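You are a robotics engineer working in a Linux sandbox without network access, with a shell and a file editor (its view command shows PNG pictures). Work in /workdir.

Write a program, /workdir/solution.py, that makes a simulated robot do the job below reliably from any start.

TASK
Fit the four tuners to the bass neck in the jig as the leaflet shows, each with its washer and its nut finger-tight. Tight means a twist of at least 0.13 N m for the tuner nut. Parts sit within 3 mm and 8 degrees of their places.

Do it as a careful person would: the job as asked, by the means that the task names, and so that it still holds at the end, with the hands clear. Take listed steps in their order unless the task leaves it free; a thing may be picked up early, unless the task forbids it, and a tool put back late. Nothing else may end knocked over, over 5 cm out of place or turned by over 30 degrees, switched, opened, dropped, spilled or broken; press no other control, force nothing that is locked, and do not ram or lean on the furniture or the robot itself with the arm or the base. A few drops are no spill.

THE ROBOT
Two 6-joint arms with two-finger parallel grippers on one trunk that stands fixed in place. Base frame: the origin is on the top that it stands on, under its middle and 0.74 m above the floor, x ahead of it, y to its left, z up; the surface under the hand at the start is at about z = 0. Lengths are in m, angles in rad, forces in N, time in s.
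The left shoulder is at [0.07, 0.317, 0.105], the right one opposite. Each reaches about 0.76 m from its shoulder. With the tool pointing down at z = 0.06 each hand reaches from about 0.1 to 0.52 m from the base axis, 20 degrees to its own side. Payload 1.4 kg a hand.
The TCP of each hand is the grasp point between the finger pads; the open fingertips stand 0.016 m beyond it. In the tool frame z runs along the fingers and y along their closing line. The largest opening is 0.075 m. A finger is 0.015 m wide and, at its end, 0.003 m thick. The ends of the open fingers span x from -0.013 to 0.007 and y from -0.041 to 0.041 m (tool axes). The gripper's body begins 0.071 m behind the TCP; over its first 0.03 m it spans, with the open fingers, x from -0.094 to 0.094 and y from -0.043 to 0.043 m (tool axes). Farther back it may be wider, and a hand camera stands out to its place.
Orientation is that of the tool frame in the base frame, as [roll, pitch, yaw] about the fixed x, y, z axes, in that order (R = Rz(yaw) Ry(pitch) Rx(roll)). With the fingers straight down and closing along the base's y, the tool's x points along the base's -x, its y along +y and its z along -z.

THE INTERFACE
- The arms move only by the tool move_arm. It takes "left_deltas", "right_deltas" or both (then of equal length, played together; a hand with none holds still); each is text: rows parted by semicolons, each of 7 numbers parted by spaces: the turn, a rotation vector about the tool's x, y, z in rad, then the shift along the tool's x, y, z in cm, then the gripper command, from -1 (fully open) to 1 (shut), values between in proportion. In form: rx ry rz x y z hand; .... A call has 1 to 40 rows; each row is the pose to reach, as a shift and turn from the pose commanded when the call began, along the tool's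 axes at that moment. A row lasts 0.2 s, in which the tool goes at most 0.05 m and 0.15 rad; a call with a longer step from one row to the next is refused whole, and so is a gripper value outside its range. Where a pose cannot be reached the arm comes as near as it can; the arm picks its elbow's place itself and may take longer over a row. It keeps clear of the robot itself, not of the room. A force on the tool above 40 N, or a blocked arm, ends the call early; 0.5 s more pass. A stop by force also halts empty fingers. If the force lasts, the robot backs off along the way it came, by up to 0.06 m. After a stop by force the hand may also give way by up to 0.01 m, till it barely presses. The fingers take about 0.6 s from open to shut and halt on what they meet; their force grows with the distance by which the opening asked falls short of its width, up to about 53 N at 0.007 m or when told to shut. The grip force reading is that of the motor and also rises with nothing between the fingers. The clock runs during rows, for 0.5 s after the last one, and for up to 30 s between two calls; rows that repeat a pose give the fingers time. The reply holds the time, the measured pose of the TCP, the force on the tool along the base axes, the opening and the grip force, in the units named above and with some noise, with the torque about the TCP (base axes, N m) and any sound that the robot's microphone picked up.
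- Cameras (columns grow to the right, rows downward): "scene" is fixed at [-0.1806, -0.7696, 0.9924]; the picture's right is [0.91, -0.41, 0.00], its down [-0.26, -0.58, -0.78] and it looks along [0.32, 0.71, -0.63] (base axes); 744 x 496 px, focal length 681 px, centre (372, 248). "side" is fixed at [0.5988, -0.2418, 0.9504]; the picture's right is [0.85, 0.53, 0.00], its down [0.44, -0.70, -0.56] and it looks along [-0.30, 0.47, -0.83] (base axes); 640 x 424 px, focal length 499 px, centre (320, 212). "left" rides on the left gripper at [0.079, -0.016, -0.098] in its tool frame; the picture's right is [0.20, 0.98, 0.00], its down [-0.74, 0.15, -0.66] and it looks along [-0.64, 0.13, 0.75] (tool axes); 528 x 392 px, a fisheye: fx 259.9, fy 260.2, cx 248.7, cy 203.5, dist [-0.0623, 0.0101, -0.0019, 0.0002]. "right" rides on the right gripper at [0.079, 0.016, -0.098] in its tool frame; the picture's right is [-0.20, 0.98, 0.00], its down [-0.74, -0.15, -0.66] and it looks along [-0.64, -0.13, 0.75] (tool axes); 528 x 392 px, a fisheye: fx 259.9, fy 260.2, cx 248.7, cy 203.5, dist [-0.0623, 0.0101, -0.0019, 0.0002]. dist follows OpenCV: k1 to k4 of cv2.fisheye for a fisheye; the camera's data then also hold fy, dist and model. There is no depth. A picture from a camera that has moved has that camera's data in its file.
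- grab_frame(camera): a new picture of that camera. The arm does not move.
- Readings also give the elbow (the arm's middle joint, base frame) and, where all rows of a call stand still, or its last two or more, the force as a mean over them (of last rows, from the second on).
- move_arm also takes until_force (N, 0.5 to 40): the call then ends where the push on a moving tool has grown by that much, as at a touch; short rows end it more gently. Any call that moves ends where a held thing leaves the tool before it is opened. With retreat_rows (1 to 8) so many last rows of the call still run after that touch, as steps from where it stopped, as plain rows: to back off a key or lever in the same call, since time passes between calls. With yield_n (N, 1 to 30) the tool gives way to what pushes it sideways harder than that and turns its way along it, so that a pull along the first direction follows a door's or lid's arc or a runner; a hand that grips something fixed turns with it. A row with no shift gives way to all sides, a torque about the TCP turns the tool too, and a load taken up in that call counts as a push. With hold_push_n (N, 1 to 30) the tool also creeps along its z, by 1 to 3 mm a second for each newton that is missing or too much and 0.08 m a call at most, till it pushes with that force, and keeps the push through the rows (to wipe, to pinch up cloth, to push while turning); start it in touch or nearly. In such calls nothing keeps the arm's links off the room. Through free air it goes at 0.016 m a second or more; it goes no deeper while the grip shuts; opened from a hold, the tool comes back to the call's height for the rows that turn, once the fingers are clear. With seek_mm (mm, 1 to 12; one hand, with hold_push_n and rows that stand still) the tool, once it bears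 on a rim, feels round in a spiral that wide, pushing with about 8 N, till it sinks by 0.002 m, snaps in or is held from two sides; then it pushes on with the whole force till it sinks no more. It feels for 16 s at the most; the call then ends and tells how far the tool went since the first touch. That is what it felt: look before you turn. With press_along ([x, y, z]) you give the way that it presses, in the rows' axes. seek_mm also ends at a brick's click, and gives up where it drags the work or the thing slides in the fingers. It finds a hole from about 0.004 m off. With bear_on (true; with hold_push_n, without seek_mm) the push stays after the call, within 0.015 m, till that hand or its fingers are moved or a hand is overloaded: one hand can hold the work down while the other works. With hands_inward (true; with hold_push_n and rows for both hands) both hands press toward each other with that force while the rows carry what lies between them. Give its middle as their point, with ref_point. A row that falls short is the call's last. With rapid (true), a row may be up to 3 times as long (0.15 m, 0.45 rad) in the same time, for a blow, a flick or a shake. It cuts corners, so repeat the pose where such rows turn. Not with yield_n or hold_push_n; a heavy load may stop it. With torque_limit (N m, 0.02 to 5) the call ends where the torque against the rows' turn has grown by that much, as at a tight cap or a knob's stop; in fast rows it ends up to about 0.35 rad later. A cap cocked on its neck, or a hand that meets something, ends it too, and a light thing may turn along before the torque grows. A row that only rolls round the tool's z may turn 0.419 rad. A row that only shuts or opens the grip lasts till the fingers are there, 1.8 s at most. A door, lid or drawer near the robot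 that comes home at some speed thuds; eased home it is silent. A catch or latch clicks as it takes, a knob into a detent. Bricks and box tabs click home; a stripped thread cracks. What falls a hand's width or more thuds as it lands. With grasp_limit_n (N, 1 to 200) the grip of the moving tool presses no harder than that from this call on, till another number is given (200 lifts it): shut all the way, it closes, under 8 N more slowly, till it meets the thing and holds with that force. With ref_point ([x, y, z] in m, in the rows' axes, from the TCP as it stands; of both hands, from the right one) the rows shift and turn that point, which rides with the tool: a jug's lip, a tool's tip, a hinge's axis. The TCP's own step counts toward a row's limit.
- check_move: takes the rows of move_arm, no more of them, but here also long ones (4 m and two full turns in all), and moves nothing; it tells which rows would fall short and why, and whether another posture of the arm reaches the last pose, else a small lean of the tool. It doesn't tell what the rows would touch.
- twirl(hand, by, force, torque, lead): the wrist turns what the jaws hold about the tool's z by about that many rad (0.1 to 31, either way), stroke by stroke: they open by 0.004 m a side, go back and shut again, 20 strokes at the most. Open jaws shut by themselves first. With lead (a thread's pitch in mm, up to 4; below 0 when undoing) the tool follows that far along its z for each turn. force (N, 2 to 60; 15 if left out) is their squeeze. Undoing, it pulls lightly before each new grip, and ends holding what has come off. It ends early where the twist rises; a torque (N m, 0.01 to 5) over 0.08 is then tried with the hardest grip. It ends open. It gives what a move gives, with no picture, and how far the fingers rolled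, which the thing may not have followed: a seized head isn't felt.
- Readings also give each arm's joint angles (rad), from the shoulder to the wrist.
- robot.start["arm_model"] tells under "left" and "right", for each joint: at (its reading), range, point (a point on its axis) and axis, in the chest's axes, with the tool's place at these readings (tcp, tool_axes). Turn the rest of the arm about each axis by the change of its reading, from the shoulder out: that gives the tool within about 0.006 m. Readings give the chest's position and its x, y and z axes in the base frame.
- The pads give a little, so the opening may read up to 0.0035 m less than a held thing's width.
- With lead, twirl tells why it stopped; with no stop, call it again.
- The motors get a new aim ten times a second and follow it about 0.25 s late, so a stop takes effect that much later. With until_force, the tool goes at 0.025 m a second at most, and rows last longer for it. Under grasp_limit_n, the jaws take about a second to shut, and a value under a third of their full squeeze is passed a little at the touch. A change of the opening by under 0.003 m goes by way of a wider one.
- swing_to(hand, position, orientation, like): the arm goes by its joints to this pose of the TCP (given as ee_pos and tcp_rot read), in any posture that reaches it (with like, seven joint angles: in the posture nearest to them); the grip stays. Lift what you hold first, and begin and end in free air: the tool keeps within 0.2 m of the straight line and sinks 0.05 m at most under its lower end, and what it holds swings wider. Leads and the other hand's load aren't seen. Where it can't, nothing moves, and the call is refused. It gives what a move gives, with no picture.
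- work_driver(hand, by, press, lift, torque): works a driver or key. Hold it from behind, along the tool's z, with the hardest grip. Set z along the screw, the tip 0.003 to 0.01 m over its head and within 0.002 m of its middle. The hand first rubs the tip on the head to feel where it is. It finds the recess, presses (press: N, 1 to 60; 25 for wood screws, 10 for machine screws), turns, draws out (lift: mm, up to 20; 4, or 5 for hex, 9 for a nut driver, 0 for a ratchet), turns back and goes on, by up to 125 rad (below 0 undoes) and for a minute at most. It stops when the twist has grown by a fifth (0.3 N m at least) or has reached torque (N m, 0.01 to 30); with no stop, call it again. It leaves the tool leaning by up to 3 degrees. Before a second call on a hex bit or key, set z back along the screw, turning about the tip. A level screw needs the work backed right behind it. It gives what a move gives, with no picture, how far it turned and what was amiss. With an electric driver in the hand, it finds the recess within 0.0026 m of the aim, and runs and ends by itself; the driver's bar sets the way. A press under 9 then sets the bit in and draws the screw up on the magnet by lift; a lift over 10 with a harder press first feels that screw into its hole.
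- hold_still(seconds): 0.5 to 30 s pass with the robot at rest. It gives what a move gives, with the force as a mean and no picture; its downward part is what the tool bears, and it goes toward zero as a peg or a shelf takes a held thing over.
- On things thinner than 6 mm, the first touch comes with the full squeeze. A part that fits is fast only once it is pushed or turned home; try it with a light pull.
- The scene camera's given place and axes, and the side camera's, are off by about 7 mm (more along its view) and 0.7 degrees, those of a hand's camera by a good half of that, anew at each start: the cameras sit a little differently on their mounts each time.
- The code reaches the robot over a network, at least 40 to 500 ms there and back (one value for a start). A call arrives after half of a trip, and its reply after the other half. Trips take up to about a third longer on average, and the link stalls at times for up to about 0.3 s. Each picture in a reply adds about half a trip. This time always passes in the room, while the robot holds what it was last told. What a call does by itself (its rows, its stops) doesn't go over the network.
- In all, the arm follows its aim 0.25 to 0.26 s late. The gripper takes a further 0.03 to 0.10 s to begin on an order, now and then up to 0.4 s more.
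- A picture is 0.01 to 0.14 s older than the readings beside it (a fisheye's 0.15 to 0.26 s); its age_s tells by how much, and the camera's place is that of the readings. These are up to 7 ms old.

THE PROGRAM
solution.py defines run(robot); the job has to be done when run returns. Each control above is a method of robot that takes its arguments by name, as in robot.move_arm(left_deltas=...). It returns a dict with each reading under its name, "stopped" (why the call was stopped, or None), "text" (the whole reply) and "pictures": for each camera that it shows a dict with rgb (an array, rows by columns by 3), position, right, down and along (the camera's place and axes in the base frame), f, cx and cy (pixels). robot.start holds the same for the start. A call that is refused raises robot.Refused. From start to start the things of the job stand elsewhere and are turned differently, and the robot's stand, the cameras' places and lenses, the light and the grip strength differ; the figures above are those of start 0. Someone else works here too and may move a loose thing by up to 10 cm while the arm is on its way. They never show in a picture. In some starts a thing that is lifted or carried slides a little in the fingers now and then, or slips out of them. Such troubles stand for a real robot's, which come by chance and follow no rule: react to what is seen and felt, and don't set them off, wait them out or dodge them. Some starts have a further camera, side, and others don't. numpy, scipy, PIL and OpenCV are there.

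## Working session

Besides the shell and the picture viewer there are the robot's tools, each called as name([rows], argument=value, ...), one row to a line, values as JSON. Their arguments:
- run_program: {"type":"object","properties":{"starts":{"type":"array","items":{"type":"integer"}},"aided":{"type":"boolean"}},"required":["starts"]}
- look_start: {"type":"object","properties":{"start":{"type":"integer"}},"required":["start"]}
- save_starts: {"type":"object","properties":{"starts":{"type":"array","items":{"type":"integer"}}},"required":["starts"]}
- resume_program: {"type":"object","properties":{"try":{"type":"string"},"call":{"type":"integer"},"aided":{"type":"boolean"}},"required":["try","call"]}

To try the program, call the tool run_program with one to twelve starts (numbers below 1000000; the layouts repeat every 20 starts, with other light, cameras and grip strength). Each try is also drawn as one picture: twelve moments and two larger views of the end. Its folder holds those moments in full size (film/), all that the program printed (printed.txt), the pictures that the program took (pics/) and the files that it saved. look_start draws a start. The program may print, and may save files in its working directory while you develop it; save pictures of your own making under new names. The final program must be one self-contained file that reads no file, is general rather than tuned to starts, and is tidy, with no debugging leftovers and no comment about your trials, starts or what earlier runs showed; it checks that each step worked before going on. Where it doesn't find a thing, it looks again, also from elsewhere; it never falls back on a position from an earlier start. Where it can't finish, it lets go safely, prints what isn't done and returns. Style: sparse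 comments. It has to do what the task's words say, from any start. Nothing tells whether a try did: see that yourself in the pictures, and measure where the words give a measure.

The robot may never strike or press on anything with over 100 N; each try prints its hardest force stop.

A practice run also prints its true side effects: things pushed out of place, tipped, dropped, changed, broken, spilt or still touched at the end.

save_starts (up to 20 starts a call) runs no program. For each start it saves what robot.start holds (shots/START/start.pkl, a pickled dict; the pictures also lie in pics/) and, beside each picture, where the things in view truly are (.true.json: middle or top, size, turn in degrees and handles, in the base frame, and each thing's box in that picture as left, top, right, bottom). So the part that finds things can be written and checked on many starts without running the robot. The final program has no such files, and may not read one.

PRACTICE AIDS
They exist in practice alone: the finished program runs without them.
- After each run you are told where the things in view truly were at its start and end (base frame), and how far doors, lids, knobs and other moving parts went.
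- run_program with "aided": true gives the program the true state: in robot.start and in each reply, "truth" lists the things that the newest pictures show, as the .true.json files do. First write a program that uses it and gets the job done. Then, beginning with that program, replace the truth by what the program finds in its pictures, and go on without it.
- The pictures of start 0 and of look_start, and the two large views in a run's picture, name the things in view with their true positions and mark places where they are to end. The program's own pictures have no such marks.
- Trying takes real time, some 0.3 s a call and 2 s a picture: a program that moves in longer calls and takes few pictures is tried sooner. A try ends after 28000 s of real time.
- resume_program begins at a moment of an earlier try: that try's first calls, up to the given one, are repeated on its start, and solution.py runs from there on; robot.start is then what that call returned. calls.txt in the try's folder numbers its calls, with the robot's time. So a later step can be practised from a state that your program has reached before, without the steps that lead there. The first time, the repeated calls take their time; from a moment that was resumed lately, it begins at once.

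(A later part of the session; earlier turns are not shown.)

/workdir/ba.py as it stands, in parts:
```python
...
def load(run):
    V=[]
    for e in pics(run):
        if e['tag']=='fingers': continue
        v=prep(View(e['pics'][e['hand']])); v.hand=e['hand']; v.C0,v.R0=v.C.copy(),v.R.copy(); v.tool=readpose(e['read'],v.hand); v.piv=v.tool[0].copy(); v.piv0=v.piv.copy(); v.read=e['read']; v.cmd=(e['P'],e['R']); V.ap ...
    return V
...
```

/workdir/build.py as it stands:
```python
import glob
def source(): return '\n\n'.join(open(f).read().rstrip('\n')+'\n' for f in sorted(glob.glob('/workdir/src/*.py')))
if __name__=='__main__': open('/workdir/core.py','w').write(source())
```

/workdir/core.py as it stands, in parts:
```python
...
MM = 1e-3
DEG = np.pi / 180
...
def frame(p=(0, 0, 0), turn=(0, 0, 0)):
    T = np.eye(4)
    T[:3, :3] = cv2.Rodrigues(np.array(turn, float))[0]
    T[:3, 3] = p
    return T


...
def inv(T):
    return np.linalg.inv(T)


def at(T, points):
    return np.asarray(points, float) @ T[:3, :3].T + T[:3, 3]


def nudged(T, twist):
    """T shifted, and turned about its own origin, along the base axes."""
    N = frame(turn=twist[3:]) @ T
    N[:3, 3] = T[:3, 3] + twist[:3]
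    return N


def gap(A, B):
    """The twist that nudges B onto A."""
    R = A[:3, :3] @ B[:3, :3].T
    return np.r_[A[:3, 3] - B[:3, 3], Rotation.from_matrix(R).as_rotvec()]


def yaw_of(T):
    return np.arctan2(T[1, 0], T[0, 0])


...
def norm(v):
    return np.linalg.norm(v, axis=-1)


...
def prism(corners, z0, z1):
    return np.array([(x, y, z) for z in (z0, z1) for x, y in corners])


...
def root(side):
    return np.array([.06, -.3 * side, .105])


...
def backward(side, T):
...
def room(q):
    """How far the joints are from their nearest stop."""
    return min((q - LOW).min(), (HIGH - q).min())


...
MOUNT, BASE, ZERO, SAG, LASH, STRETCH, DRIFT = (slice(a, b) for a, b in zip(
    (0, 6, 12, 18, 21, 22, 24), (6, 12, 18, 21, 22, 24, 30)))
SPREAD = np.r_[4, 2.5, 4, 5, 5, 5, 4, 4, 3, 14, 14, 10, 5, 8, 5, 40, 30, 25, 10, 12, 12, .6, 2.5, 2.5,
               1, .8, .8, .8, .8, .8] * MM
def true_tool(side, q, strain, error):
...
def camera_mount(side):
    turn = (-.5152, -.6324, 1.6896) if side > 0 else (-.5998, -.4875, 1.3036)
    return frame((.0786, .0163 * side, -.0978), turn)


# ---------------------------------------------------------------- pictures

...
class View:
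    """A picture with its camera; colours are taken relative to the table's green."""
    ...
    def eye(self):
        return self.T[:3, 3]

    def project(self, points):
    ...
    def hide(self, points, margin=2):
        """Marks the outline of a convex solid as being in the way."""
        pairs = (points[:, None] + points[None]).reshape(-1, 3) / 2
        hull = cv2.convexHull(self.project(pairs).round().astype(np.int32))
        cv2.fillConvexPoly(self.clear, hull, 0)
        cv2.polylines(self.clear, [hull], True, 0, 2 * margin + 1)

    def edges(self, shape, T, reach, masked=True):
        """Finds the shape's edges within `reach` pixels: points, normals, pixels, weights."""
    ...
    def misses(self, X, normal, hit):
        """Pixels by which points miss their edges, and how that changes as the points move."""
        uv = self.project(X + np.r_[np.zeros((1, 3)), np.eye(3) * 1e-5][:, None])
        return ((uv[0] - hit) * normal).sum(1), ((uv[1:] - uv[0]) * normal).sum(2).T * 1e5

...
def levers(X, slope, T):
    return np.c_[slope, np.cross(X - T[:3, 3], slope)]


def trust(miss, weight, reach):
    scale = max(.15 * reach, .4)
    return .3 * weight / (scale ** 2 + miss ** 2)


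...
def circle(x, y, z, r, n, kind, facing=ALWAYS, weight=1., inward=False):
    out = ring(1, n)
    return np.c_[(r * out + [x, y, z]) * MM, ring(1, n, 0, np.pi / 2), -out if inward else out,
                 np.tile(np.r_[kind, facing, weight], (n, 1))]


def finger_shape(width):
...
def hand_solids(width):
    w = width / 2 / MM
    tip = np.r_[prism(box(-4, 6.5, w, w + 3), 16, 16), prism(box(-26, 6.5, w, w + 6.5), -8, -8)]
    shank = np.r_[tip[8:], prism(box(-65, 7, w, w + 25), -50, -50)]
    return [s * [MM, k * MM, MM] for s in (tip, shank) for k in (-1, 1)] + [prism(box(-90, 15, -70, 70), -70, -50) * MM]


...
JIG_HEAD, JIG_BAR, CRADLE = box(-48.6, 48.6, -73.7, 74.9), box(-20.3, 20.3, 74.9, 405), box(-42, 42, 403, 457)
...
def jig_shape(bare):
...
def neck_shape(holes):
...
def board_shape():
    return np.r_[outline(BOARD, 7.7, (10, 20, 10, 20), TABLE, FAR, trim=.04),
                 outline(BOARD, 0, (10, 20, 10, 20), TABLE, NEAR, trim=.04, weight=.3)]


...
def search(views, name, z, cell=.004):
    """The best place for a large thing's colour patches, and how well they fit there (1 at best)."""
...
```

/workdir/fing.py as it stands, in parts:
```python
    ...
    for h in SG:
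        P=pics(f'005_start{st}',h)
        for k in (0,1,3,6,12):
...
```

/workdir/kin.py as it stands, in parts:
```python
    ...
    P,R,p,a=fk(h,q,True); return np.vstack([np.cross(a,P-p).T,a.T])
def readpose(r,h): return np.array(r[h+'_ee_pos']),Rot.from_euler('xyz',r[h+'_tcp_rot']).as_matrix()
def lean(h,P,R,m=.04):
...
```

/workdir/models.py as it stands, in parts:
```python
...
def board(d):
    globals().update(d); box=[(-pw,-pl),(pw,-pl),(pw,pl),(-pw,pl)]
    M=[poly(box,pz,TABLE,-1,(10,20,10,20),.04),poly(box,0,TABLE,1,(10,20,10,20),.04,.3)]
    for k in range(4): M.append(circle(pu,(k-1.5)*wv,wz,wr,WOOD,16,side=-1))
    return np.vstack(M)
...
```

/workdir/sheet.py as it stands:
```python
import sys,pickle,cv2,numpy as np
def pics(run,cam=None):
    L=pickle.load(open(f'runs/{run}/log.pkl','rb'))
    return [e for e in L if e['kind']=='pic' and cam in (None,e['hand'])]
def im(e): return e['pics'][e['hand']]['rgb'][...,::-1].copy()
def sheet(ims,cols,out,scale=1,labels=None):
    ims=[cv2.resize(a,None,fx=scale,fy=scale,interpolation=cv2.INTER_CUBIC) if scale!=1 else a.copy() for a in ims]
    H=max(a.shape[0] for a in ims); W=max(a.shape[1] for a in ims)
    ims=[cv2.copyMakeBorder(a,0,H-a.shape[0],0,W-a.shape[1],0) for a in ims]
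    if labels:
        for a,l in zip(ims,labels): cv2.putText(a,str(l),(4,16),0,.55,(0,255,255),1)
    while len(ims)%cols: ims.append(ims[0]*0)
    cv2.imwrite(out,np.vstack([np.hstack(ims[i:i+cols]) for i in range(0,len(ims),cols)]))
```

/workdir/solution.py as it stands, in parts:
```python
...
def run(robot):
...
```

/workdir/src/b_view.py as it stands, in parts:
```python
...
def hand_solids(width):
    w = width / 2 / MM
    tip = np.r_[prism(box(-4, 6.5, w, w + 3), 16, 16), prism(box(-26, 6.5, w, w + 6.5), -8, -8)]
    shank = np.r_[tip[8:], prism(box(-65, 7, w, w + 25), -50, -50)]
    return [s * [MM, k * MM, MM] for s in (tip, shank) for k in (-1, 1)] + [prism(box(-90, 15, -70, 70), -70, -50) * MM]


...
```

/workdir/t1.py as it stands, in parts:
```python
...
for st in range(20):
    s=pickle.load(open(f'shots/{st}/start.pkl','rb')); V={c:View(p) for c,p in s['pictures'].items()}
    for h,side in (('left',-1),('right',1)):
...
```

```bash
cd /workdir; python - <<'EOF'
import pickle,numpy as np
np.set_printoptions(precision=1,suppress=True,linewidth=170)
for st in (7,16):
    O=pickle.load(open(f'runs/007_start{st}/out.pkl','rb'))
    for i in range(0,len(O),6):
        G=O[i:i+6]; e=np.array([g[4] for g in G])*1000; p=np.array([g[5] for g in G])*1000
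        print(st,G[0][0],G[0][1],'mean',e.mean(0),'sd',e.std(0),'pos',p.mean(0),p.std(0))
    for i in (0,30):
        G=O[i:i+30]; e=np.array([g[3] for g in G])*1000; s=np.array([g[2] for g in G])>0
        print('  plain: from+',np.array([e[s[:,j],j].mean() for j in range(6)]),np.array([e[s[:,j],j].std() for j in range(6)]),'from-',np.array([e[~s[:,j],j].mean() for j in range(6)]),np.array([e[~s[:,j],j].std() for j in range(6)]))
EOF
```

```text
7 [0.27, -0.17, 0.07] 0 mean [-0.1 -2.7  4.3 -0.4 -4.5  2.1] sd [ 6.3 10.5  7.8  8.1  4.4  8. ] pos [-1.4  0.1 -0.3] [3.1 2.2 2.8]
7 [0.27, -0.17, 0.07] 1 mean [-0.1  3.2  0.7  0.7  0.5 -0.4] sd [1.4 3.5 1.8 1.8 2.1 0.6] pos [-0.3 -0.3 -0.8] [0.4 0.5 0.6]
7 [0.27, -0.17, 0.07] 2 mean [-0.7  1.3  2.9  0.2 -0.2 -0.8] sd [1.  1.2 0.8 1.7 1.7 3.6] pos [-0.7 -0.6 -0.8] [0.4 0.4 0.3]
7 [0.27, -0.17, 0.07] 3 mean [ 0.3  2.   1.6 -0.7  0.9  0.4] sd [1.6 2.6 3.  1.9 3.3 1.2] pos [-0.3 -0.2 -0.8] [0.6 0.4 0.3]
7 [0.27, -0.17, 0.07] 4 mean [-0.2  1.3  1.5  1.4 -0.2 -0.8] sd [0.9 1.1 1.6 2.1 2.  1.4] pos [-0.7 -0.5 -0.5] [0.7 0.4 0.2]
7 [0.39, -0.13, 0.06] 0 mean [ 1.1 -0.9  3.4  2.7 -3.  -3.4] sd [ 4.2 12.9  8.1  4.4  6.5  7.2] pos [-1.8  0.  -0.2] [1.7 1.9 4.4]
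7 [0.39, -0.13, 0.06] 1 mean [ 0.4  2.   1.3 -0.1  2.2  1.8] sd [0.5 4.7 3.8 2.9 2.6 1.3] pos [-0.3 -0.3 -1. ] [0.3 0.4 1.5]
7 [0.39, -0.13, 0.06] 2 mean [ 0.1  2.4  3.  -1.7  2.5  1.1] sd [1.3 2.3 3.1 2.2 1.1 1.5] pos [-0.3 -0.5 -1.6] [0.3 0.5 0.7]
7 [0.39, -0.13, 0.06] 3 mean [-0.2  1.7 -0.  -1.4  1.5  1. ] sd [1.  3.5 3.1 2.4 1.6 1.4] pos [ 0.4 -0.1 -0.7] [0.6 0.3 1.3]
7 [0.39, -0.13, 0.06] 4 mean [-0.6  1.9  1.8  0.  -0.6  0.3] sd [0.4 1.8 2.8 2.6 0.9 1.6] pos [-0.5 -0.3 -1. ] [0.3 0.1 0.7]
  plain: from+ [ 4.8 13.   9.   7.   6.5  5.8] [2.5 2.3 3.9 2.7 1.7 2.5] from- [-4.2 -9.2 -7.8 -5.2 -6.9 -5.6] [2.8 2.7 3.1 3.1 2.7 2.9]
  plain: from+ [ 5.3 12.6  6.9  6.4  7.3  7.1] [1.6 6.1 3.5 2.9 1.9 1.5] from- [-3.6 -7.4 -6.7 -3.8 -7.6 -7.1] [1.5 3.1 3.3 2.3 1.2 2.5]
16 [0.27, -0.17, 0.07] 0 mean [-1.8 -1.8  8.6 -3.8 -4.1  1.4] sd [4.7 8.1 8.6 6.7 4.4 6.5] pos [-1.5 -0.6 -1.5] [2.9 2.3 2.7]
16 [0.27, -0.17, 0.07] 1 mean [ 1.2  2.9  0.8 -1.4  0.1 -0.2] sd [1.2 1.3 1.4 1.  1.4 1.6] pos [-0.2  0.2 -0.9] [0.5 0.4 0.2]
16 [0.27, -0.17, 0.07] 2 mean [ 1.   1.4  0.8  0.7  0.4 -0.1] sd [0.8 1.3 1.3 1.8 2.  1.3] pos [-0.5 -0.1 -0.4] [0.7 0.2 0.2]
16 [0.27, -0.17, 0.07] 3 mean [-0.   1.5  1.9  0.4 -0.2 -0.6] sd [0.6 2.1 2.  1.1 1.1 2.1] pos [-0.6 -0.4 -0.7] [0.6 0.3 0.2]
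16 [0.27, -0.17, 0.07] 4 mean [-0.3  1.3  1.2 -1.2 -0.  -0.9] sd [1.4 0.9 1.4 2.1 1.  2.1] pos [-0.  -0.1 -0.6] [0.3 0.4 0.3]
16 [0.39, -0.13, 0.06] 0 mean [ 3.6 -1.7  2.5  2.7 -0.5 -0.4] sd [ 4.2 12.4  5.9  5.5  5.8  6.1] pos [-1.8  0.7  0.2] [2.  1.8 3.8]
16 [0.39, -0.13, 0.06] 1 mean [-0.   3.4  1.7  1.1  0.6  0.4] sd [1.2 2.4 3.1 2.1 1.6 1.9] pos [-0.7 -0.4 -1.5] [0.4 0.5 1.2]
16 [0.39, -0.13, 0.06] 2 mean [0.3 2.6 1.  1.2 0.1 0.2] sd [0.5 1.9 3.7 2.7 1.4 1.2] pos [-0.7 -0.2 -1.1] [0.6 0.3 0.9]
16 [0.39, -0.13, 0.06] 3 mean [ 0.5  3.3  1.7 -0.1  1.2  0.9] sd [1.3 3.1 2.5 3.  1.2 0.8] pos [-0.5 -0.2 -1.5] [0.5 0.2 0.8]
16 [0.39, -0.13, 0.06] 4 mean [ 0.6  2.4  1.2 -0.6  0.5 -0.3] sd [0.7 1.8 3.  3.2 1.2 1.3] pos [-0.3  0.  -1.1] [0.3 0.3 0.5]
  plain: from+ [ 4.6 11.  13.2  4.6  6.4  5.7] [2.9 3.1 4.2 2.7 1.7 3.6] from- [-5.8 -8.5 -8.  -5.9 -6.3 -7.5] [2.4 3.6 3.7 2.8 1.9 2.6]
  plain: from+ [ 4.9 13.3  7.2  4.9  6.   6.7] [2.  4.9 4.1 4.6 2.  1.8] from- [-4.3 -8.4 -6.2 -3.6 -4.3 -6.5] [1.6 4.6 4.2 3.3 1.7 3. ]
```

```bash
cd /workdir
cat > src/c_arm.py <<'EOF'
# ---------------------------------------------------------------- where hands and large things truly are

class Landmark:
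    def __init__(self, slots):
        self.slots, self.origin, self.shape = slots, None, None


class Estimate:
    """Kalman filter over both arms' errors and the poses of the jig, the neck and the peg board."""

    def __init__(self):
        self.x = np.zeros(78)
        self.cov = np.diag(np.r_[SPREAD, SPREAD, np.full(18, MM)] ** 2)
        self.marks = {name: Landmark(slice(60 + 6 * i, 66 + 6 * i)) for i, name in enumerate(('jig', 'neck', 'board'))}

    def pose(self, name):
        mark = self.marks[name]
        return nudged(mark.origin, self.x[mark.slots])

    def place(self, name, T, shape, spread=(.01, .01, 1e-5, 1e-5, 1e-5, .05)):
        mark = self.marks[name]
        mark.origin, mark.shape = T, shape
        self.x[mark.slots] = self.cov[mark.slots] = self.cov[:, mark.slots] = 0
        self.cov[mark.slots, mark.slots] = np.diag(np.square(spread))

    def moved(self, arm, travel):
        keep = np.exp(-travel / .05)
        i = np.arange(78)[arm.slots][DRIFT]
        self.x[i] *= keep
        self.cov[i] *= keep[:, None]
        self.cov[:, i] *= keep
        self.cov[i, i] += (1 - keep ** 2) * SPREAD[DRIFT] ** 2

    def update(self, arm, view, fingers=False, seed=None):
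        """Fits the camera to the edges in view. `seed` is where the jig seems to be, if far from where it is."""
        before, info = self.x.copy(), np.linalg.inv(self.cov)
        steps = np.eye(30) * 1e-6
        tool, camera = arm.frames(self.x[arm.slots])
        nearby = [arm.frames(self.x[arm.slots] + step) for step in steps]
        d_tool, d_camera = (np.array([gap(pair[k], T) for pair in nearby]).T * 1e6 for k, T in enumerate((tool, camera)))

        def rows(name, X, normal, hit):
            miss, slope = view.misses(X, normal, hit)
            J = np.zeros((len(X), 78))
            J[:, arm.slots] = -levers(X, slope, camera) @ d_camera
            if name == 'fingers':
                J[:, arm.slots] += levers(X, slope, tool) @ d_tool
            else:
                J[:, self.marks[name].slots] = levers(X, slope, self.pose(name))
            return miss, J

        view.T = camera
        shapes = {name: mark.shape for name, mark in self.marks.items() if mark.shape is not None}
        if fingers:
            shapes = {'fingers': finger_shape(arm.width)}
        if seed is not None:
            corners = np.repeat(prism(JIG_HEAD, 0, 16) * MM, 2, 0)
            miss, J = rows('jig', at(self.pose('jig'), corners), np.tile(np.eye(2), (8, 1)),
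                           view.project(at(seed, corners)))
            self.x -= np.linalg.solve(info + J.T @ J / 9, J.T @ miss / 9)
        reach, agreement, A = {}, {}, info
        for turn in range(12):
            tool, camera = arm.frames(self.x[arm.slots])
            view.T = camera
            A, b = info.copy(), info @ (before - self.x)
            for name, shape in shapes.items():
                T = tool if name == 'fingers' else self.pose(name)
                if name not in reach:
                    X, normal, hit, _ = view.edges(shape, T, 2, not fingers)
                    J = rows(name, X, normal, hit)[1]
                    spread = np.sqrt(np.median(((J @ self.cov) * J).sum(1))) if len(X) else 0
                    reach[name] = np.clip(3 * spread, 3, 18 if fingers else 10)
                X, normal, hit, weight = view.edges(shape, T, reach[name], not fingers)
                miss, J = rows(name, X, normal, hit)
                agreement[name] = ((weight > 0) & (abs(miss) < 1)).sum(), len(X)
                if (weight > 0).sum() > max(5, .4 * len(X)):
                    w = trust(miss, weight, reach[name])
                    A, b = A + J.T @ (J * w[:, None]), b - J.T @ (w * miss)
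                reach[name] = max(2.5, reach[name] * .8)
            self.x += np.linalg.solve(A, b)
            if turn > 2 and max(reach.values(), default=0) < 2.6:
                break
        self.cov = np.linalg.inv(A)
        view.T = arm.frames(self.x[arm.slots])[1]
        return agreement


# ---------------------------------------------------------------- moving an arm

FRICTION = np.array([5, 10, 8, 6, 5, 6.5]) * MM
OPEN = .075


class Arm:
    def __init__(self, job, name):
        self.job, self.name = job, name
        self.side = 1 if name == 'right' else -1
        self.slots = slice(0, 30) if name == 'right' else slice(30, 60)
        self.q = None
        self.note(job.robot.start)
        self.aim, self.opening = self.q.copy(), OPEN
        self.droop = np.array([0, 2, 1.5, 0, 0, 0]) * MM
        self.offsets = []

    def note(self, reply):
        self.reading = frame(reply[self.name + '_ee_pos'],
                             Rotation.from_euler('xyz', reply[self.name + '_tcp_rot']).as_rotvec())
        q, self.q = self.q, backward(self.side, self.reading)
        if q is not None:
            self.job.estimate.moved(self, np.maximum(abs(self.q - q) - .002, 0))
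        self.width = reply[self.name + '_width']
        self.force = np.array(reply.get(self.name + '_mean force', reply[self.name + '_force']))

    def frames(self, error):
        tool = true_tool(self.side, self.q, self.aim - self.q, error)
        return tool, tool @ frame(error[:3], error[3:6]) @ camera_mount(self.side)

    @property
    def tool(self):
        return self.frames(self.job.estimate.x[self.slots])[0]

    def joints(self, T):
        """The joint readings at which the tool truly stands at T."""
        aim = T
        for _ in range(3):
            true = true_tool(self.side, backward(self.side, aim), np.zeros(6), self.job.estimate.x[self.slots])
            aim = nudged(aim, gap(T, true))
        return backward(self.side, aim)

    def leaned(self, T, margin=.05):
        """T, leaned outward as far as the wrist needs; None if that is too far."""
        out = T[:3, 3] - root(self.side)
        axis = np.array([out[1], -out[0], 0]) / norm(out[:2])
        for lean in np.arange(0, .9, .03):
            leaning = nudged(T, np.r_[0, 0, 0, axis * lean])
            if room(self.joints(leaning)) > margin:
                return leaning

    def take(self, picture):
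        view = View(picture)
        seen = view.T @ inv(camera_mount(self.side))
        self.offsets.append(self.reading[:3, 3] - seen[:3, 3])
        self.q = backward(self.side, frame(np.median(self.offsets, 0)) @ seen)
        return view

    def mask(self, view):
        for solid in hand_solids(self.width):
            view.hide(at(self.tool, solid))
EOF
python build.py; cat > t2.py <<'EOF'
from core import *; import core,pickle,time,sys,kin
from sheet import *
np.set_printoptions(precision=1,suppress=True,linewidth=170,legacy='1.25')
class J: pass
def replay(run,first=None,verbose=True):
    st=int(run.split('start')[1]); job=J(); job.robot=J(); job.robot.start=pickle.load(open(f'shots/{st}/start.pkl','rb')); E=job.estimate=Estimate()
    arms={h:Arm(job,h) for h in ('left','right')}; out=[]
    for h,a in arms.items(): v=a.take(job.robot.start['pictures'][h]); print(E.update(a,v,fingers=True),E.x[a.slots][:6]*1000)
    L=[e for e in pics(run) if e['tag']!='fingers']; R=[e for e in L if e['hand']=='right']; Lf=[e for e in L if e['hand']=='left']
    L=[R[25],R[18]]+R+[Lf[15]]+Lf
    if first: L+=pics(first)
    done=set()
    for k,e in enumerate(L):
        h=e['hand']; a=arms[h]; a.note(e['read']); a.aim=kin.ik(h,e['P'],e['R']); v=a.take(e['pics'][h]); t=time.time()
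        if h not in done or k==1: E.update(a,v,fingers=True)
        T0,v.T=a.frames(E.x[a.slots]); a.mask(v); seed=None
        if h not in done:
            T,s=search([v],'jig',.012); print('jig',T[:2,3]*1000,round(s,2))
            if not done: E.place('jig',T,jig_shape(True))
            else: seed=T
        if k==1:
            for n,z,sh in (('neck',.02,neck_shape(True)),('board',.008,board_shape())):
                T,s=search([v],n,z); print(n,T[:2,3]*1000,round(yaw_of(T)/DEG),round(s,2)); E.place(n,T,sh,(.004,.004,1e-5,1e-5,1e-5,.03))
        done.add(h); ag=E.update(a,v,seed=seed); v.hand=h; v.tool=a.tool; v.e=e; out.append(v)
        if verbose: print(k,h[0],gap(a.tool,T0)*np.repeat([1000,57.3],3),' '.join('%s %d/%d'%(n,*x) for n,x in ag.items()),round(time.time()-t,2))
    return out,{n:E.pose(n) for n in E.marks}
if __name__=='__main__': replay(sys.argv[1])
EOF
python t2.py 005_start16
```

```text
{'fingers': (67, 74)} [-4.2  1.6 11.  -2.5  4.5  1.7]
{'fingers': (74, 74)} [-1.3 -3.5 -0.8 -2.7  1.   2.9]
jig [ 256. -184.] 0.69
0 r [ 4.9  3.   4.8  1.8 -2.7  0.7] jig 150/151 0.27
neck [ 476. -208.] -2 0.41
board [368.  12.] 0 0.81
1 r [-4.5  2.1 -1.5 -0.  -0.1 -0.3] jig 120/126 neck 215/240 board 60/60 0.61
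2 r [ 0.1 -0.3 -1.2 -0.   0.2 -0. ] jig 148/149 neck 3/8 board 43/46 0.04
3 r [-0.1 -0.4 -0.1  0.   0.1 -0.2] jig 167/170 neck 0/0 board 5/5 0.03
4 r [ 0.3 -0.1 -0.6  0.1  0.1  0.1] jig 104/105 neck 50/57 board 9/9 0.03
5 r [ 0.2  0.1 -0.4  0.1  0.1  0.1] jig 92/92 neck 47/59 board 13/14 0.03
6 r [-0.1  1.1  0.1  0.1 -0.   0.2] jig 91/93 neck 123/151 board 48/52 0.04
7 r [-0.2  0.3  0.3  0.  -0.   0.1] jig 130/132 neck 135/139 board 29/29 0.04
8 r [ 0.3 -0.   0.2  0.  -0.  -0.1] jig 160/161 neck 14/14 board 38/39 0.04
9 r [ 0.2 -0.2  0.  -0.   0.  -0.1] jig 125/126 neck 85/114 board 58/60 0.04
10 r [ 0.2  0.  -0.1  0.   0.  -0. ] jig 110/111 neck 47/48 board 15/15 0.03
11 r [-0.1  0.2  0.1 -0.   0.   0.1] jig 100/101 neck 13/20 board 17/17 0.03
12 r [ 0.9  0.5 -0.2  0.1 -0.2 -0. ] jig 143/144 neck 30/54 board 26/27 0.03
13 r [ 0.1  0.5  0.3  0.1 -0.   0.1] jig 113/114 neck 82/112 board 57/60 0.04
14 r [ 0.2  0.1  0.3  0.1 -0.  -0. ] jig 170/172 neck 33/33 board 15/17 0.04
15 r [ 0.5  0.2 -0.1  0.  -0.  -0. ] jig 109/109 neck 28/61 board 55/55 0.04
16 r [ 0.3 -0.3 -0.2 -0.  -0.  -0.1] jig 34/34 neck 52/52 board 32/37 0.04
17 r [ 0.2  0.1 -0.2  0.  -0.   0. ] jig 49/49 neck 133/135 board 45/50 0.04
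18 r [-0.6  0.7  0.5  0.1 -0.1  0.1] jig 23/28 neck 151/176 board 43/44 0.03
19 r [-0.8  0.7  0.2 -0.  -0.   0.1] jig 113/114 neck 94/94 board 43/45 0.04
20 r [-0.2  0.1  0.1 -0.  -0.   0.1] jig 116/125 neck 210/240 board 53/60 0.04
21 r [-0.1 -0.6 -0.9 -0.1  0.   0. ] jig 46/52 neck 80/90 board 28/30 0.03
22 r [ 0.  -0.5 -0.8 -0.   0.1 -0. ] jig 57/79 neck 70/70 board 17/17 0.03
23 r [-0.3  0.1 -0.4 -0.   0.1  0.1] jig 0/0 neck 121/141 board 5/5 0.03
24 r [ 0.   0.  -0.1  0.   0.  -0. ] jig 20/31 neck 56/58 board 0/0 0.03
25 r [-0.4 -0.1 -0.5 -0.1  0.1  0.1] jig 0/0 neck 169/187 board 17/17 0.03
26 r [ 0.3 -0.2  0.1  0.  -0.  -0.1] jig 34/37 neck 114/117 board 39/40 0.04
27 r [-0.2  0.2 -0.   0.   0.   0.1] jig 151/152 neck 11/11 board 54/56 0.04
28 r [-0.4 -0.4 -0.5 -0.   0.1 -0. ] jig 61/61 neck 0/0 board 25/25 0.03
29 r [ 0.  -0.1 -0.1 -0.   0.  -0. ] jig 51/64 neck 0/0 board 24/24 0.03
30 r [-0.2 -0.4 -0.2 -0.1  0.1 -0.1] jig 27/27 neck 0/0 board 0/0 0.03
31 r [ 0.1  0.1  0.   0.  -0.   0. ] jig 10/24 neck 0/0 board 0/0 0.03
jig [ 244. -204.] 0.43
32 l [17.5 20.8  5.6  5.2  0.8 -0.6] jig 74/76 neck 136/136 board 39/60 0.27
33 l [-1.5  1.  -1.8  0.2  0.3 -0.3] jig 0/0 neck 11/101 board 14/19 0.04
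34 l [ 0.3 -0.3 -3.6 -0.2  0.4  0.2] jig 0/33 neck 37/73 board 0/1 0.03
35 l [0. 0. 0. 0. 0. 0.] jig 0/1 neck 15/98 board 0/0 0.03
36 l [0. 0. 0. 0. 0. 0.] jig 0/46 neck 0/1 board 10/34 0.03
37 l [0. 0. 0. 0. 0. 0.] jig 0/41 neck 18/118 board 0/11 0.03
38 l [-0.7  0.5  1.5 -0.1 -0.1 -0. ] jig 0/21 neck 19/114 board 0/0 0.03
39 l [-0.  0. -0.  0.  0.  0.] jig 0/0 neck 19/190 board 0/7 0.03
40 l [-0.3 -0.4 -1.1  0.   0.1  0.1] jig 0/68 neck 53/152 board 0/29 0.04
41 l [ 0.  -0.5 -0.9 -0.2 -0.2  0. ] jig 15/41 neck 37/163 board 0/5 0.03
42 l [-1.1 -1.3 -0.9  0.2 -0.   0.1] jig 39/48 neck 39/149 board 21/37 0.04
43 l [ 0.2  0.  -1.   0.3  0.2  0. ] jig 28/78 neck 10/94 board 15/26 0.04
44 l [-0.3 -1.4 -0.6  0.1  0.3 -0.1] jig 44/46 neck 71/139 board 43/60 0.04
45 l [ 0.1 -0.7 -0.4  0.1 -0.1 -0. ] jig 65/80 neck 0/26 board 31/54 0.03
46 l [ 0.6 -0.1 -0.8 -0.1  0.1 -0. ] jig 23/31 neck 113/140 board 21/22 0.03
47 l [ 0.5  0.4 -0.4  0.1  0.1  0.2] jig 34/63 neck 72/78 board 28/38 0.03
48 l [-0.2  0.5  0.6 -0.   0.1  0.1] jig 74/76 neck 138/138 board 43/60 0.04
49 l [-1.5 -0.8  0.8 -0.1 -0.1 -0. ] jig 35/58 neck 79/82 board 33/39 0.03
50 l [-0.6 -0.4 -0.2  0.2  0.2 -0.2] jig 161/167 neck 0/0 board 18/20 0.03
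51 l [-1.9  0.3 -0.8  0.2  0.3  0. ] jig 48/95 neck 3/80 board 0/27 0.03
52 l [-0.5  0.1 -0.5  0.1  0.1 -0.1] jig 72/75 neck 0/0 board 0/21 0.03
53 l [-0.3 -0.4 -0.4  0.1  0.1  0. ] jig 0/6 neck 102/136 board 0/22 0.03
```

```bash
cd /workdir; cat > viz.py <<'EOF'
from core import *
from sheet import sheet
def draw(v,items,scale=2,rgb=None):
    rgb=v.layers[0][...,:3] if rgb is None else rgb
    a=cv2.resize(np.clip(rgb,0,255).astype('uint8')[...,::-1],None,fx=scale,fy=scale,interpolation=cv2.INTER_CUBIC)
    m=cv2.resize(v.clear,None,fx=scale,fy=scale,interpolation=cv2.INTER_NEAREST); a[cv2.morphologyEx(m,cv2.MORPH_GRADIENT,np.ones((2,2)))>0]=(255,80,0)
    for sh,T in items:
        X,n,hit,w=v.edges(sh,T,2.5); u=v.project(X)
        for p,h,ww in zip(u,hit,w): cv2.circle(a,tuple(np.round(scale*(p+.5)-.5).astype(int)),1 if scale<4 else 2,(0,255,255) if ww>0 and np.linalg.norm(p-h)<.9 else (0,0,255),-1)
    return a
def crop(a,v,p,scale,r):
    u=(scale*v.project(np.array(p,float))).astype(int); R=r*scale; b=cv2.copyMakeBorder(a,R,R,R,R,0); u=np.clip(u,0,np.array(a.shape[1::-1])-1); return b[u[1]:u[1]+2*R,u[0]:u[0]+2*R]
EOF
python - <<'EOF'
from t2 import *; from viz import *
V,P=replay('005_start16',verbose=False)
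it=[(jig_shape(True),P['jig']),(neck_shape(True),P['neck']),(board_shape(),P['board'])]
sheet([draw(V[k],it)[:640] for k in (32,33,39,50)],2,'v/a.png',.9)
for k in (32,33,39,50): p=V[k].e['pics']['left']; print(p['f'],p['cx'],p['age_s'])
EOF
```

```text
{'fingers': (67, 74)} [-4.2  1.6 11.  -2.5  4.5  1.7]
{'fingers': (74, 74)} [-1.3 -3.5 -0.8 -2.7  1.   2.9]
jig [ 256. -184.] 0.69
neck [ 476. -208.] -2 0.41
board [368.  12.] 0 0.81
jig [ 244. -204.] 0.43
259.9 248.7 0.206
259.9 248.7 0.207
259.9 248.7 0.232
259.9 248.7 0.214
```

View /workdir/v/a.png

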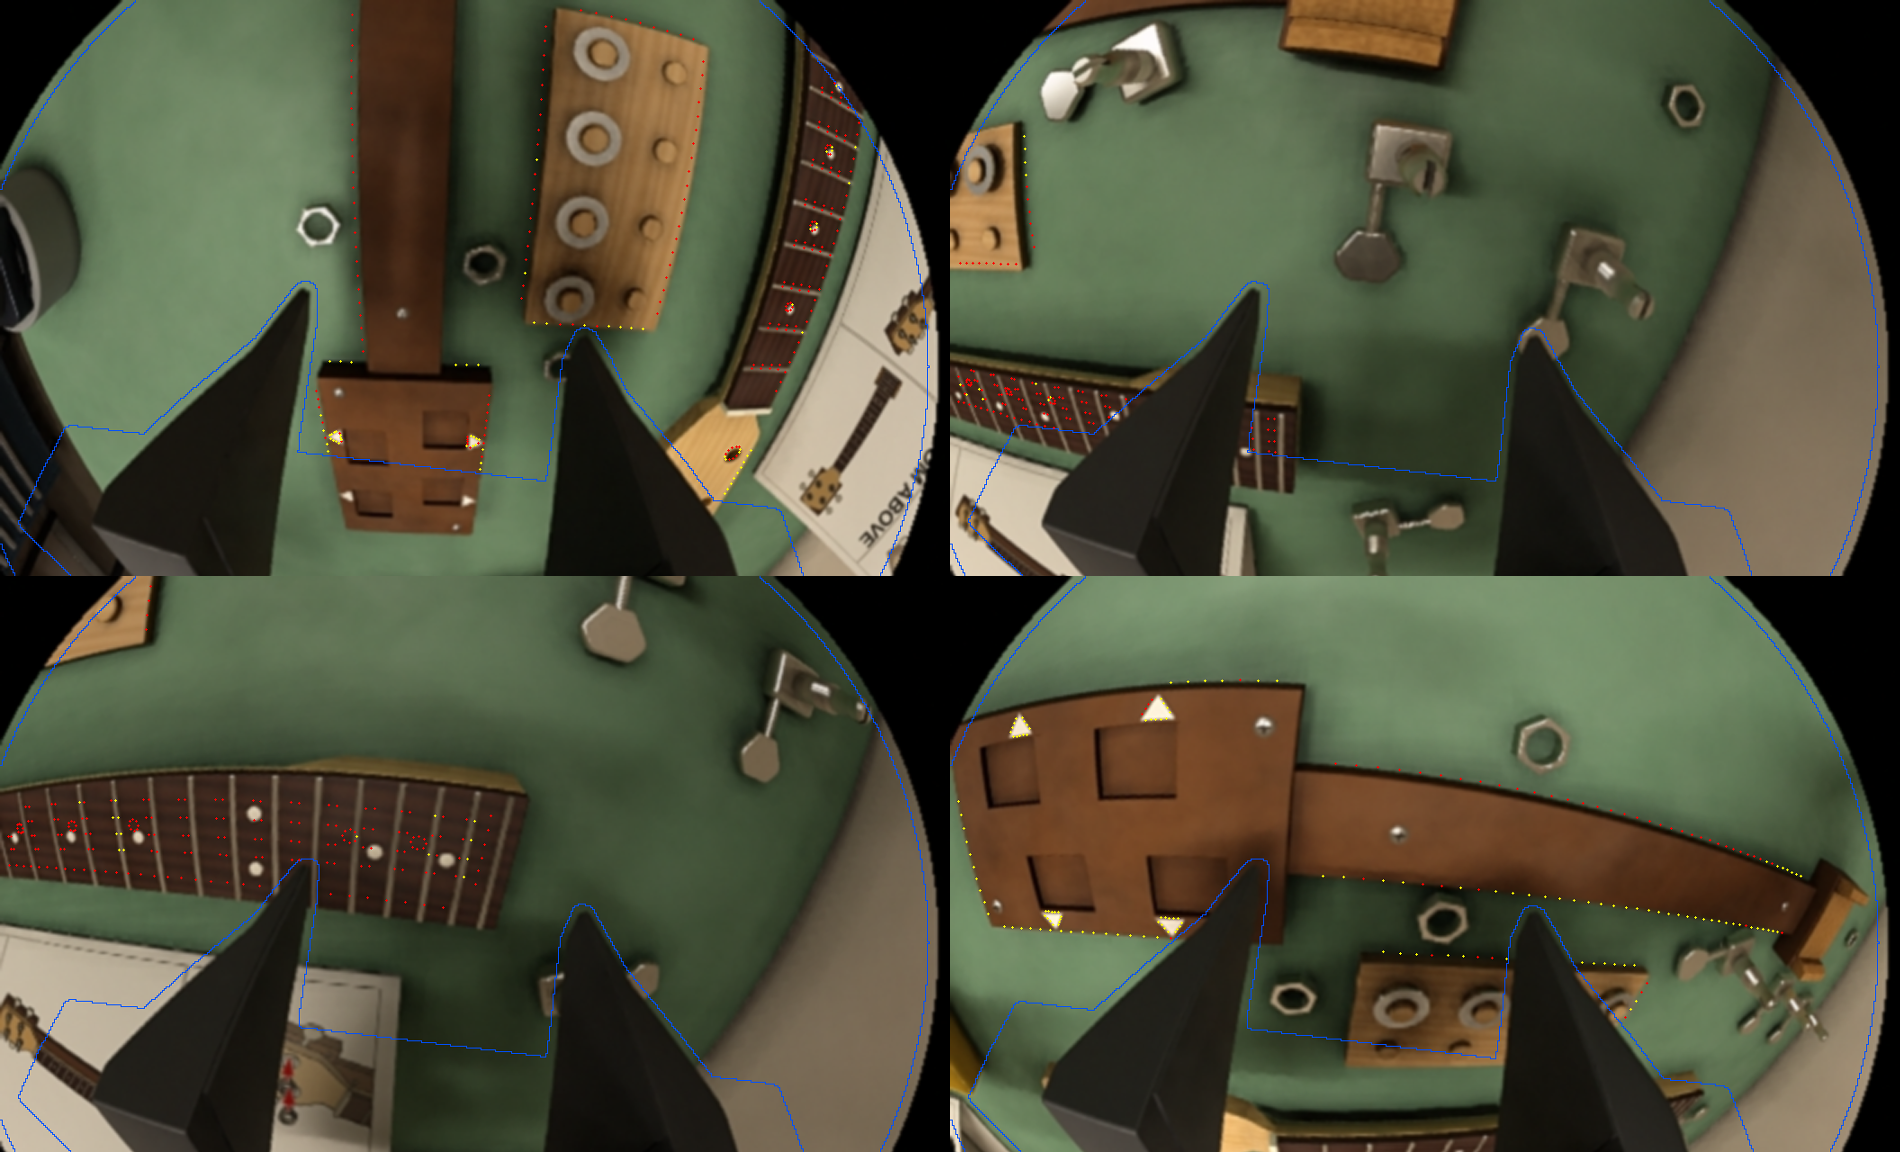

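```bash
cd /workdir; sed -i 's/prism(box(-90, 15, -70, 70), -70, -50)/prism(box(-94, 25, -60, 60), -90, -71)/; s/prism(box(-65, 7, w, w + 25), -50, -50)/prism(box(-68, 7, w, w + 27), -71, -54)/' src/b_view.py; python build.py; cat > t3.py <<'EOF'
from t2 import *; from viz import *
for st in (16,7,15,6,17):
  V,P=replay(f'005_start{st}',verbose=False)
  it=[(jig_shape(True),P['jig']),(neck_shape(True),P['neck']),(board_shape(),P['board'])]
  for k in (0,1,9,20,32,44,45,48,50):
    v=V[k]; f0=v.focal.copy(); c0=v.centre.copy(); p=np.zeros(3)
    for reach in (8,8,6,6,5,4,3,3,2.5,2.5):
        A=np.diag(1/np.r_[[.01]*3,[.05]*3,.03,3,3]**2); b=-A@np.r_[np.zeros(6),p]; g=n=0
        for sh,T in it:
            X,N,hit,w=v.edges(sh,T,reach); m,s=v.misses(X,N,hit); J=np.c_[-levers(X,s,v.T),((hit-v.centre)*N).sum(1),N]; ww=trust(m,w,reach)
            A+=J.T@(J*ww[:,None]); b-=J.T@(ww*m); g+=((w>0)&(abs(m)<.7)).sum(); n+=len(X)
        d=np.linalg.solve(A,b); v.T=nudged(v.T,d[:6]); p+=d[6:]; v.focal=f0*(1+p[0]); v.centre=c0+p[1:]
    print(st,v.hand,k,g,n,p*[100,1,1],np.sqrt(np.diag(np.linalg.inv(A)))[6:]*[100,1,1])
EOF
python t3.py | grep -v -e finger -e jig -e neck -e board
```

```text
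16 right 0 290 299 [ 0.4 -0.3  0.4] [0.4 1.8 1.2]
16 right 1 368 424 [0.2 1.1 1. ] [0.3 1.2 0.7]
16 right 9 311 341 [0.2 0.4 0.3] [0.5 1.6 1.3]
16 right 20 369 425 [0.2 1.1 1. ] [0.3 1.2 0.7]
16 left 32 189 331 [ 0.5 -0.3 -0.6] [0.7 1.7 2.2]
16 left 44 118 251 [-0.2  0.4  0.1] [0.8 1.8 2.8]
16 left 45 239 259 [0.4 1.8 0.7] [0.3 1.6 1.1]
16 left 48 284 335 [0.2 0.1 1.1] [0.5 1.6 1.2]
16 left 50 184 199 [ 0.1  0.2 -0.1] [0.4 2.1 0.9]
7 right 0 282 316 [0.2 0.1 0.3] [0.4 1.8 1.1]
7 right 1 323 395 [0.  1.1 0.1] [0.3 1.2 0.9]
7 right 9 289 358 [0.1 0.1 0.4] [0.5 1.7 1.3]
7 right 20 325 396 [0.  1.1 0.2] [0.3 1.2 0.9]
7 left 32 313 339 [0.3 0.1 0.1] [0.6 1.8 1.3]
7 left 44 255 267 [-0.1  0.7  0.2] [0.7 1.3 1.7]
7 left 45 277 290 [ 0.1  0.8 -0.1] [0.2 1.7 0.9]
7 left 48 313 339 [0.3 0.  0.1] [0.6 1.8 1.3]
7 left 50 194 210 [ 0.3  0.3 -0.1] [0.5 2.3 1. ]
15 right 0 261 302 [0.4 0.  0.3] [0.5 1.9 1.2]
15 right 1 245 361 [ 0.2  1.4 -0.3] [0.4 1.5 1. ]
15 right 9 269 350 [ 0.2 -0.5  0.3] [0.5 1.7 1.3]
15 right 20 247 362 [ 0.2  1.3 -0.4] [0.4 1.5 1. ]
15 left 32 335 356 [0.  1.5 1.2] [0.6 1.6 1.2]
15 left 44 237 257 [0.1 0.4 0.4] [0.7 1.4 1.7]
15 left 45 269 279 [0.1 1.4 0.2] [0.2 1.6 0.9]
15 left 48 334 356 [0.  1.5 1.2] [0.6 1.6 1.2]
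15 left 50 194 211 [0.2 0.6 0.2] [0.5 2.3 1. ]
6 right 0 265 278 [0.2 0.6 0.5] [0.5 1.8 1.2]
6 right 1 329 379 [-0.1  1.   0.4] [0.3 1.3 0.8]
6 right 9 312 329 [0.1 0.4 0. ] [0.4 1.5 1.1]
6 right 20 329 379 [-0.   1.   0.4] [0.3 1.3 0.8]
6 left 32 290 318 [ 0.3 -0.2  0.6] [0.6 1.9 1.5]
6 left 44 245 259 [-0.1 -0.3  0.1] [0.8 1.5 1.7]
6 left 45 228 244 [0.2 1.1 1.2] [0.3 1.8 1.4]
6 left 48 291 320 [ 0.3 -0.2  0.6] [0.6 1.9 1.4]
6 left 50 207 214 [-0.1 -0.7 -0.4] [0.6 2.2 1.2]
17 right 0 273 282 [ 0.4 -0.3  0.6] [0.5 1.7 1.2]
17 right 1 314 372 [-0.1  0.1  0.3] [0.3 1.3 0.9]
17 right 9 277 297 [-0.   0.5  0.2] [0.5 1.6 1.3]
17 right 20 314 372 [-0.1  0.2  0.3] [0.3 1.3 0.9]
17 left 32 317 334 [-0.   0.8  0.7] [0.6 1.8 1.3]
17 left 44 235 242 [ 0.1 -0.7  0.9] [0.7 1.2 1.5]
17 left 45 286 319 [-0.   1.4 -0.5] [0.2 1.8 0.8]
17 left 48 320 336 [-0.   0.8  0.8] [0.6 1.8 1.3]
17 left 50 198 218 [0.3 0.1 0.2] [0.4 2.3 1.1]
```

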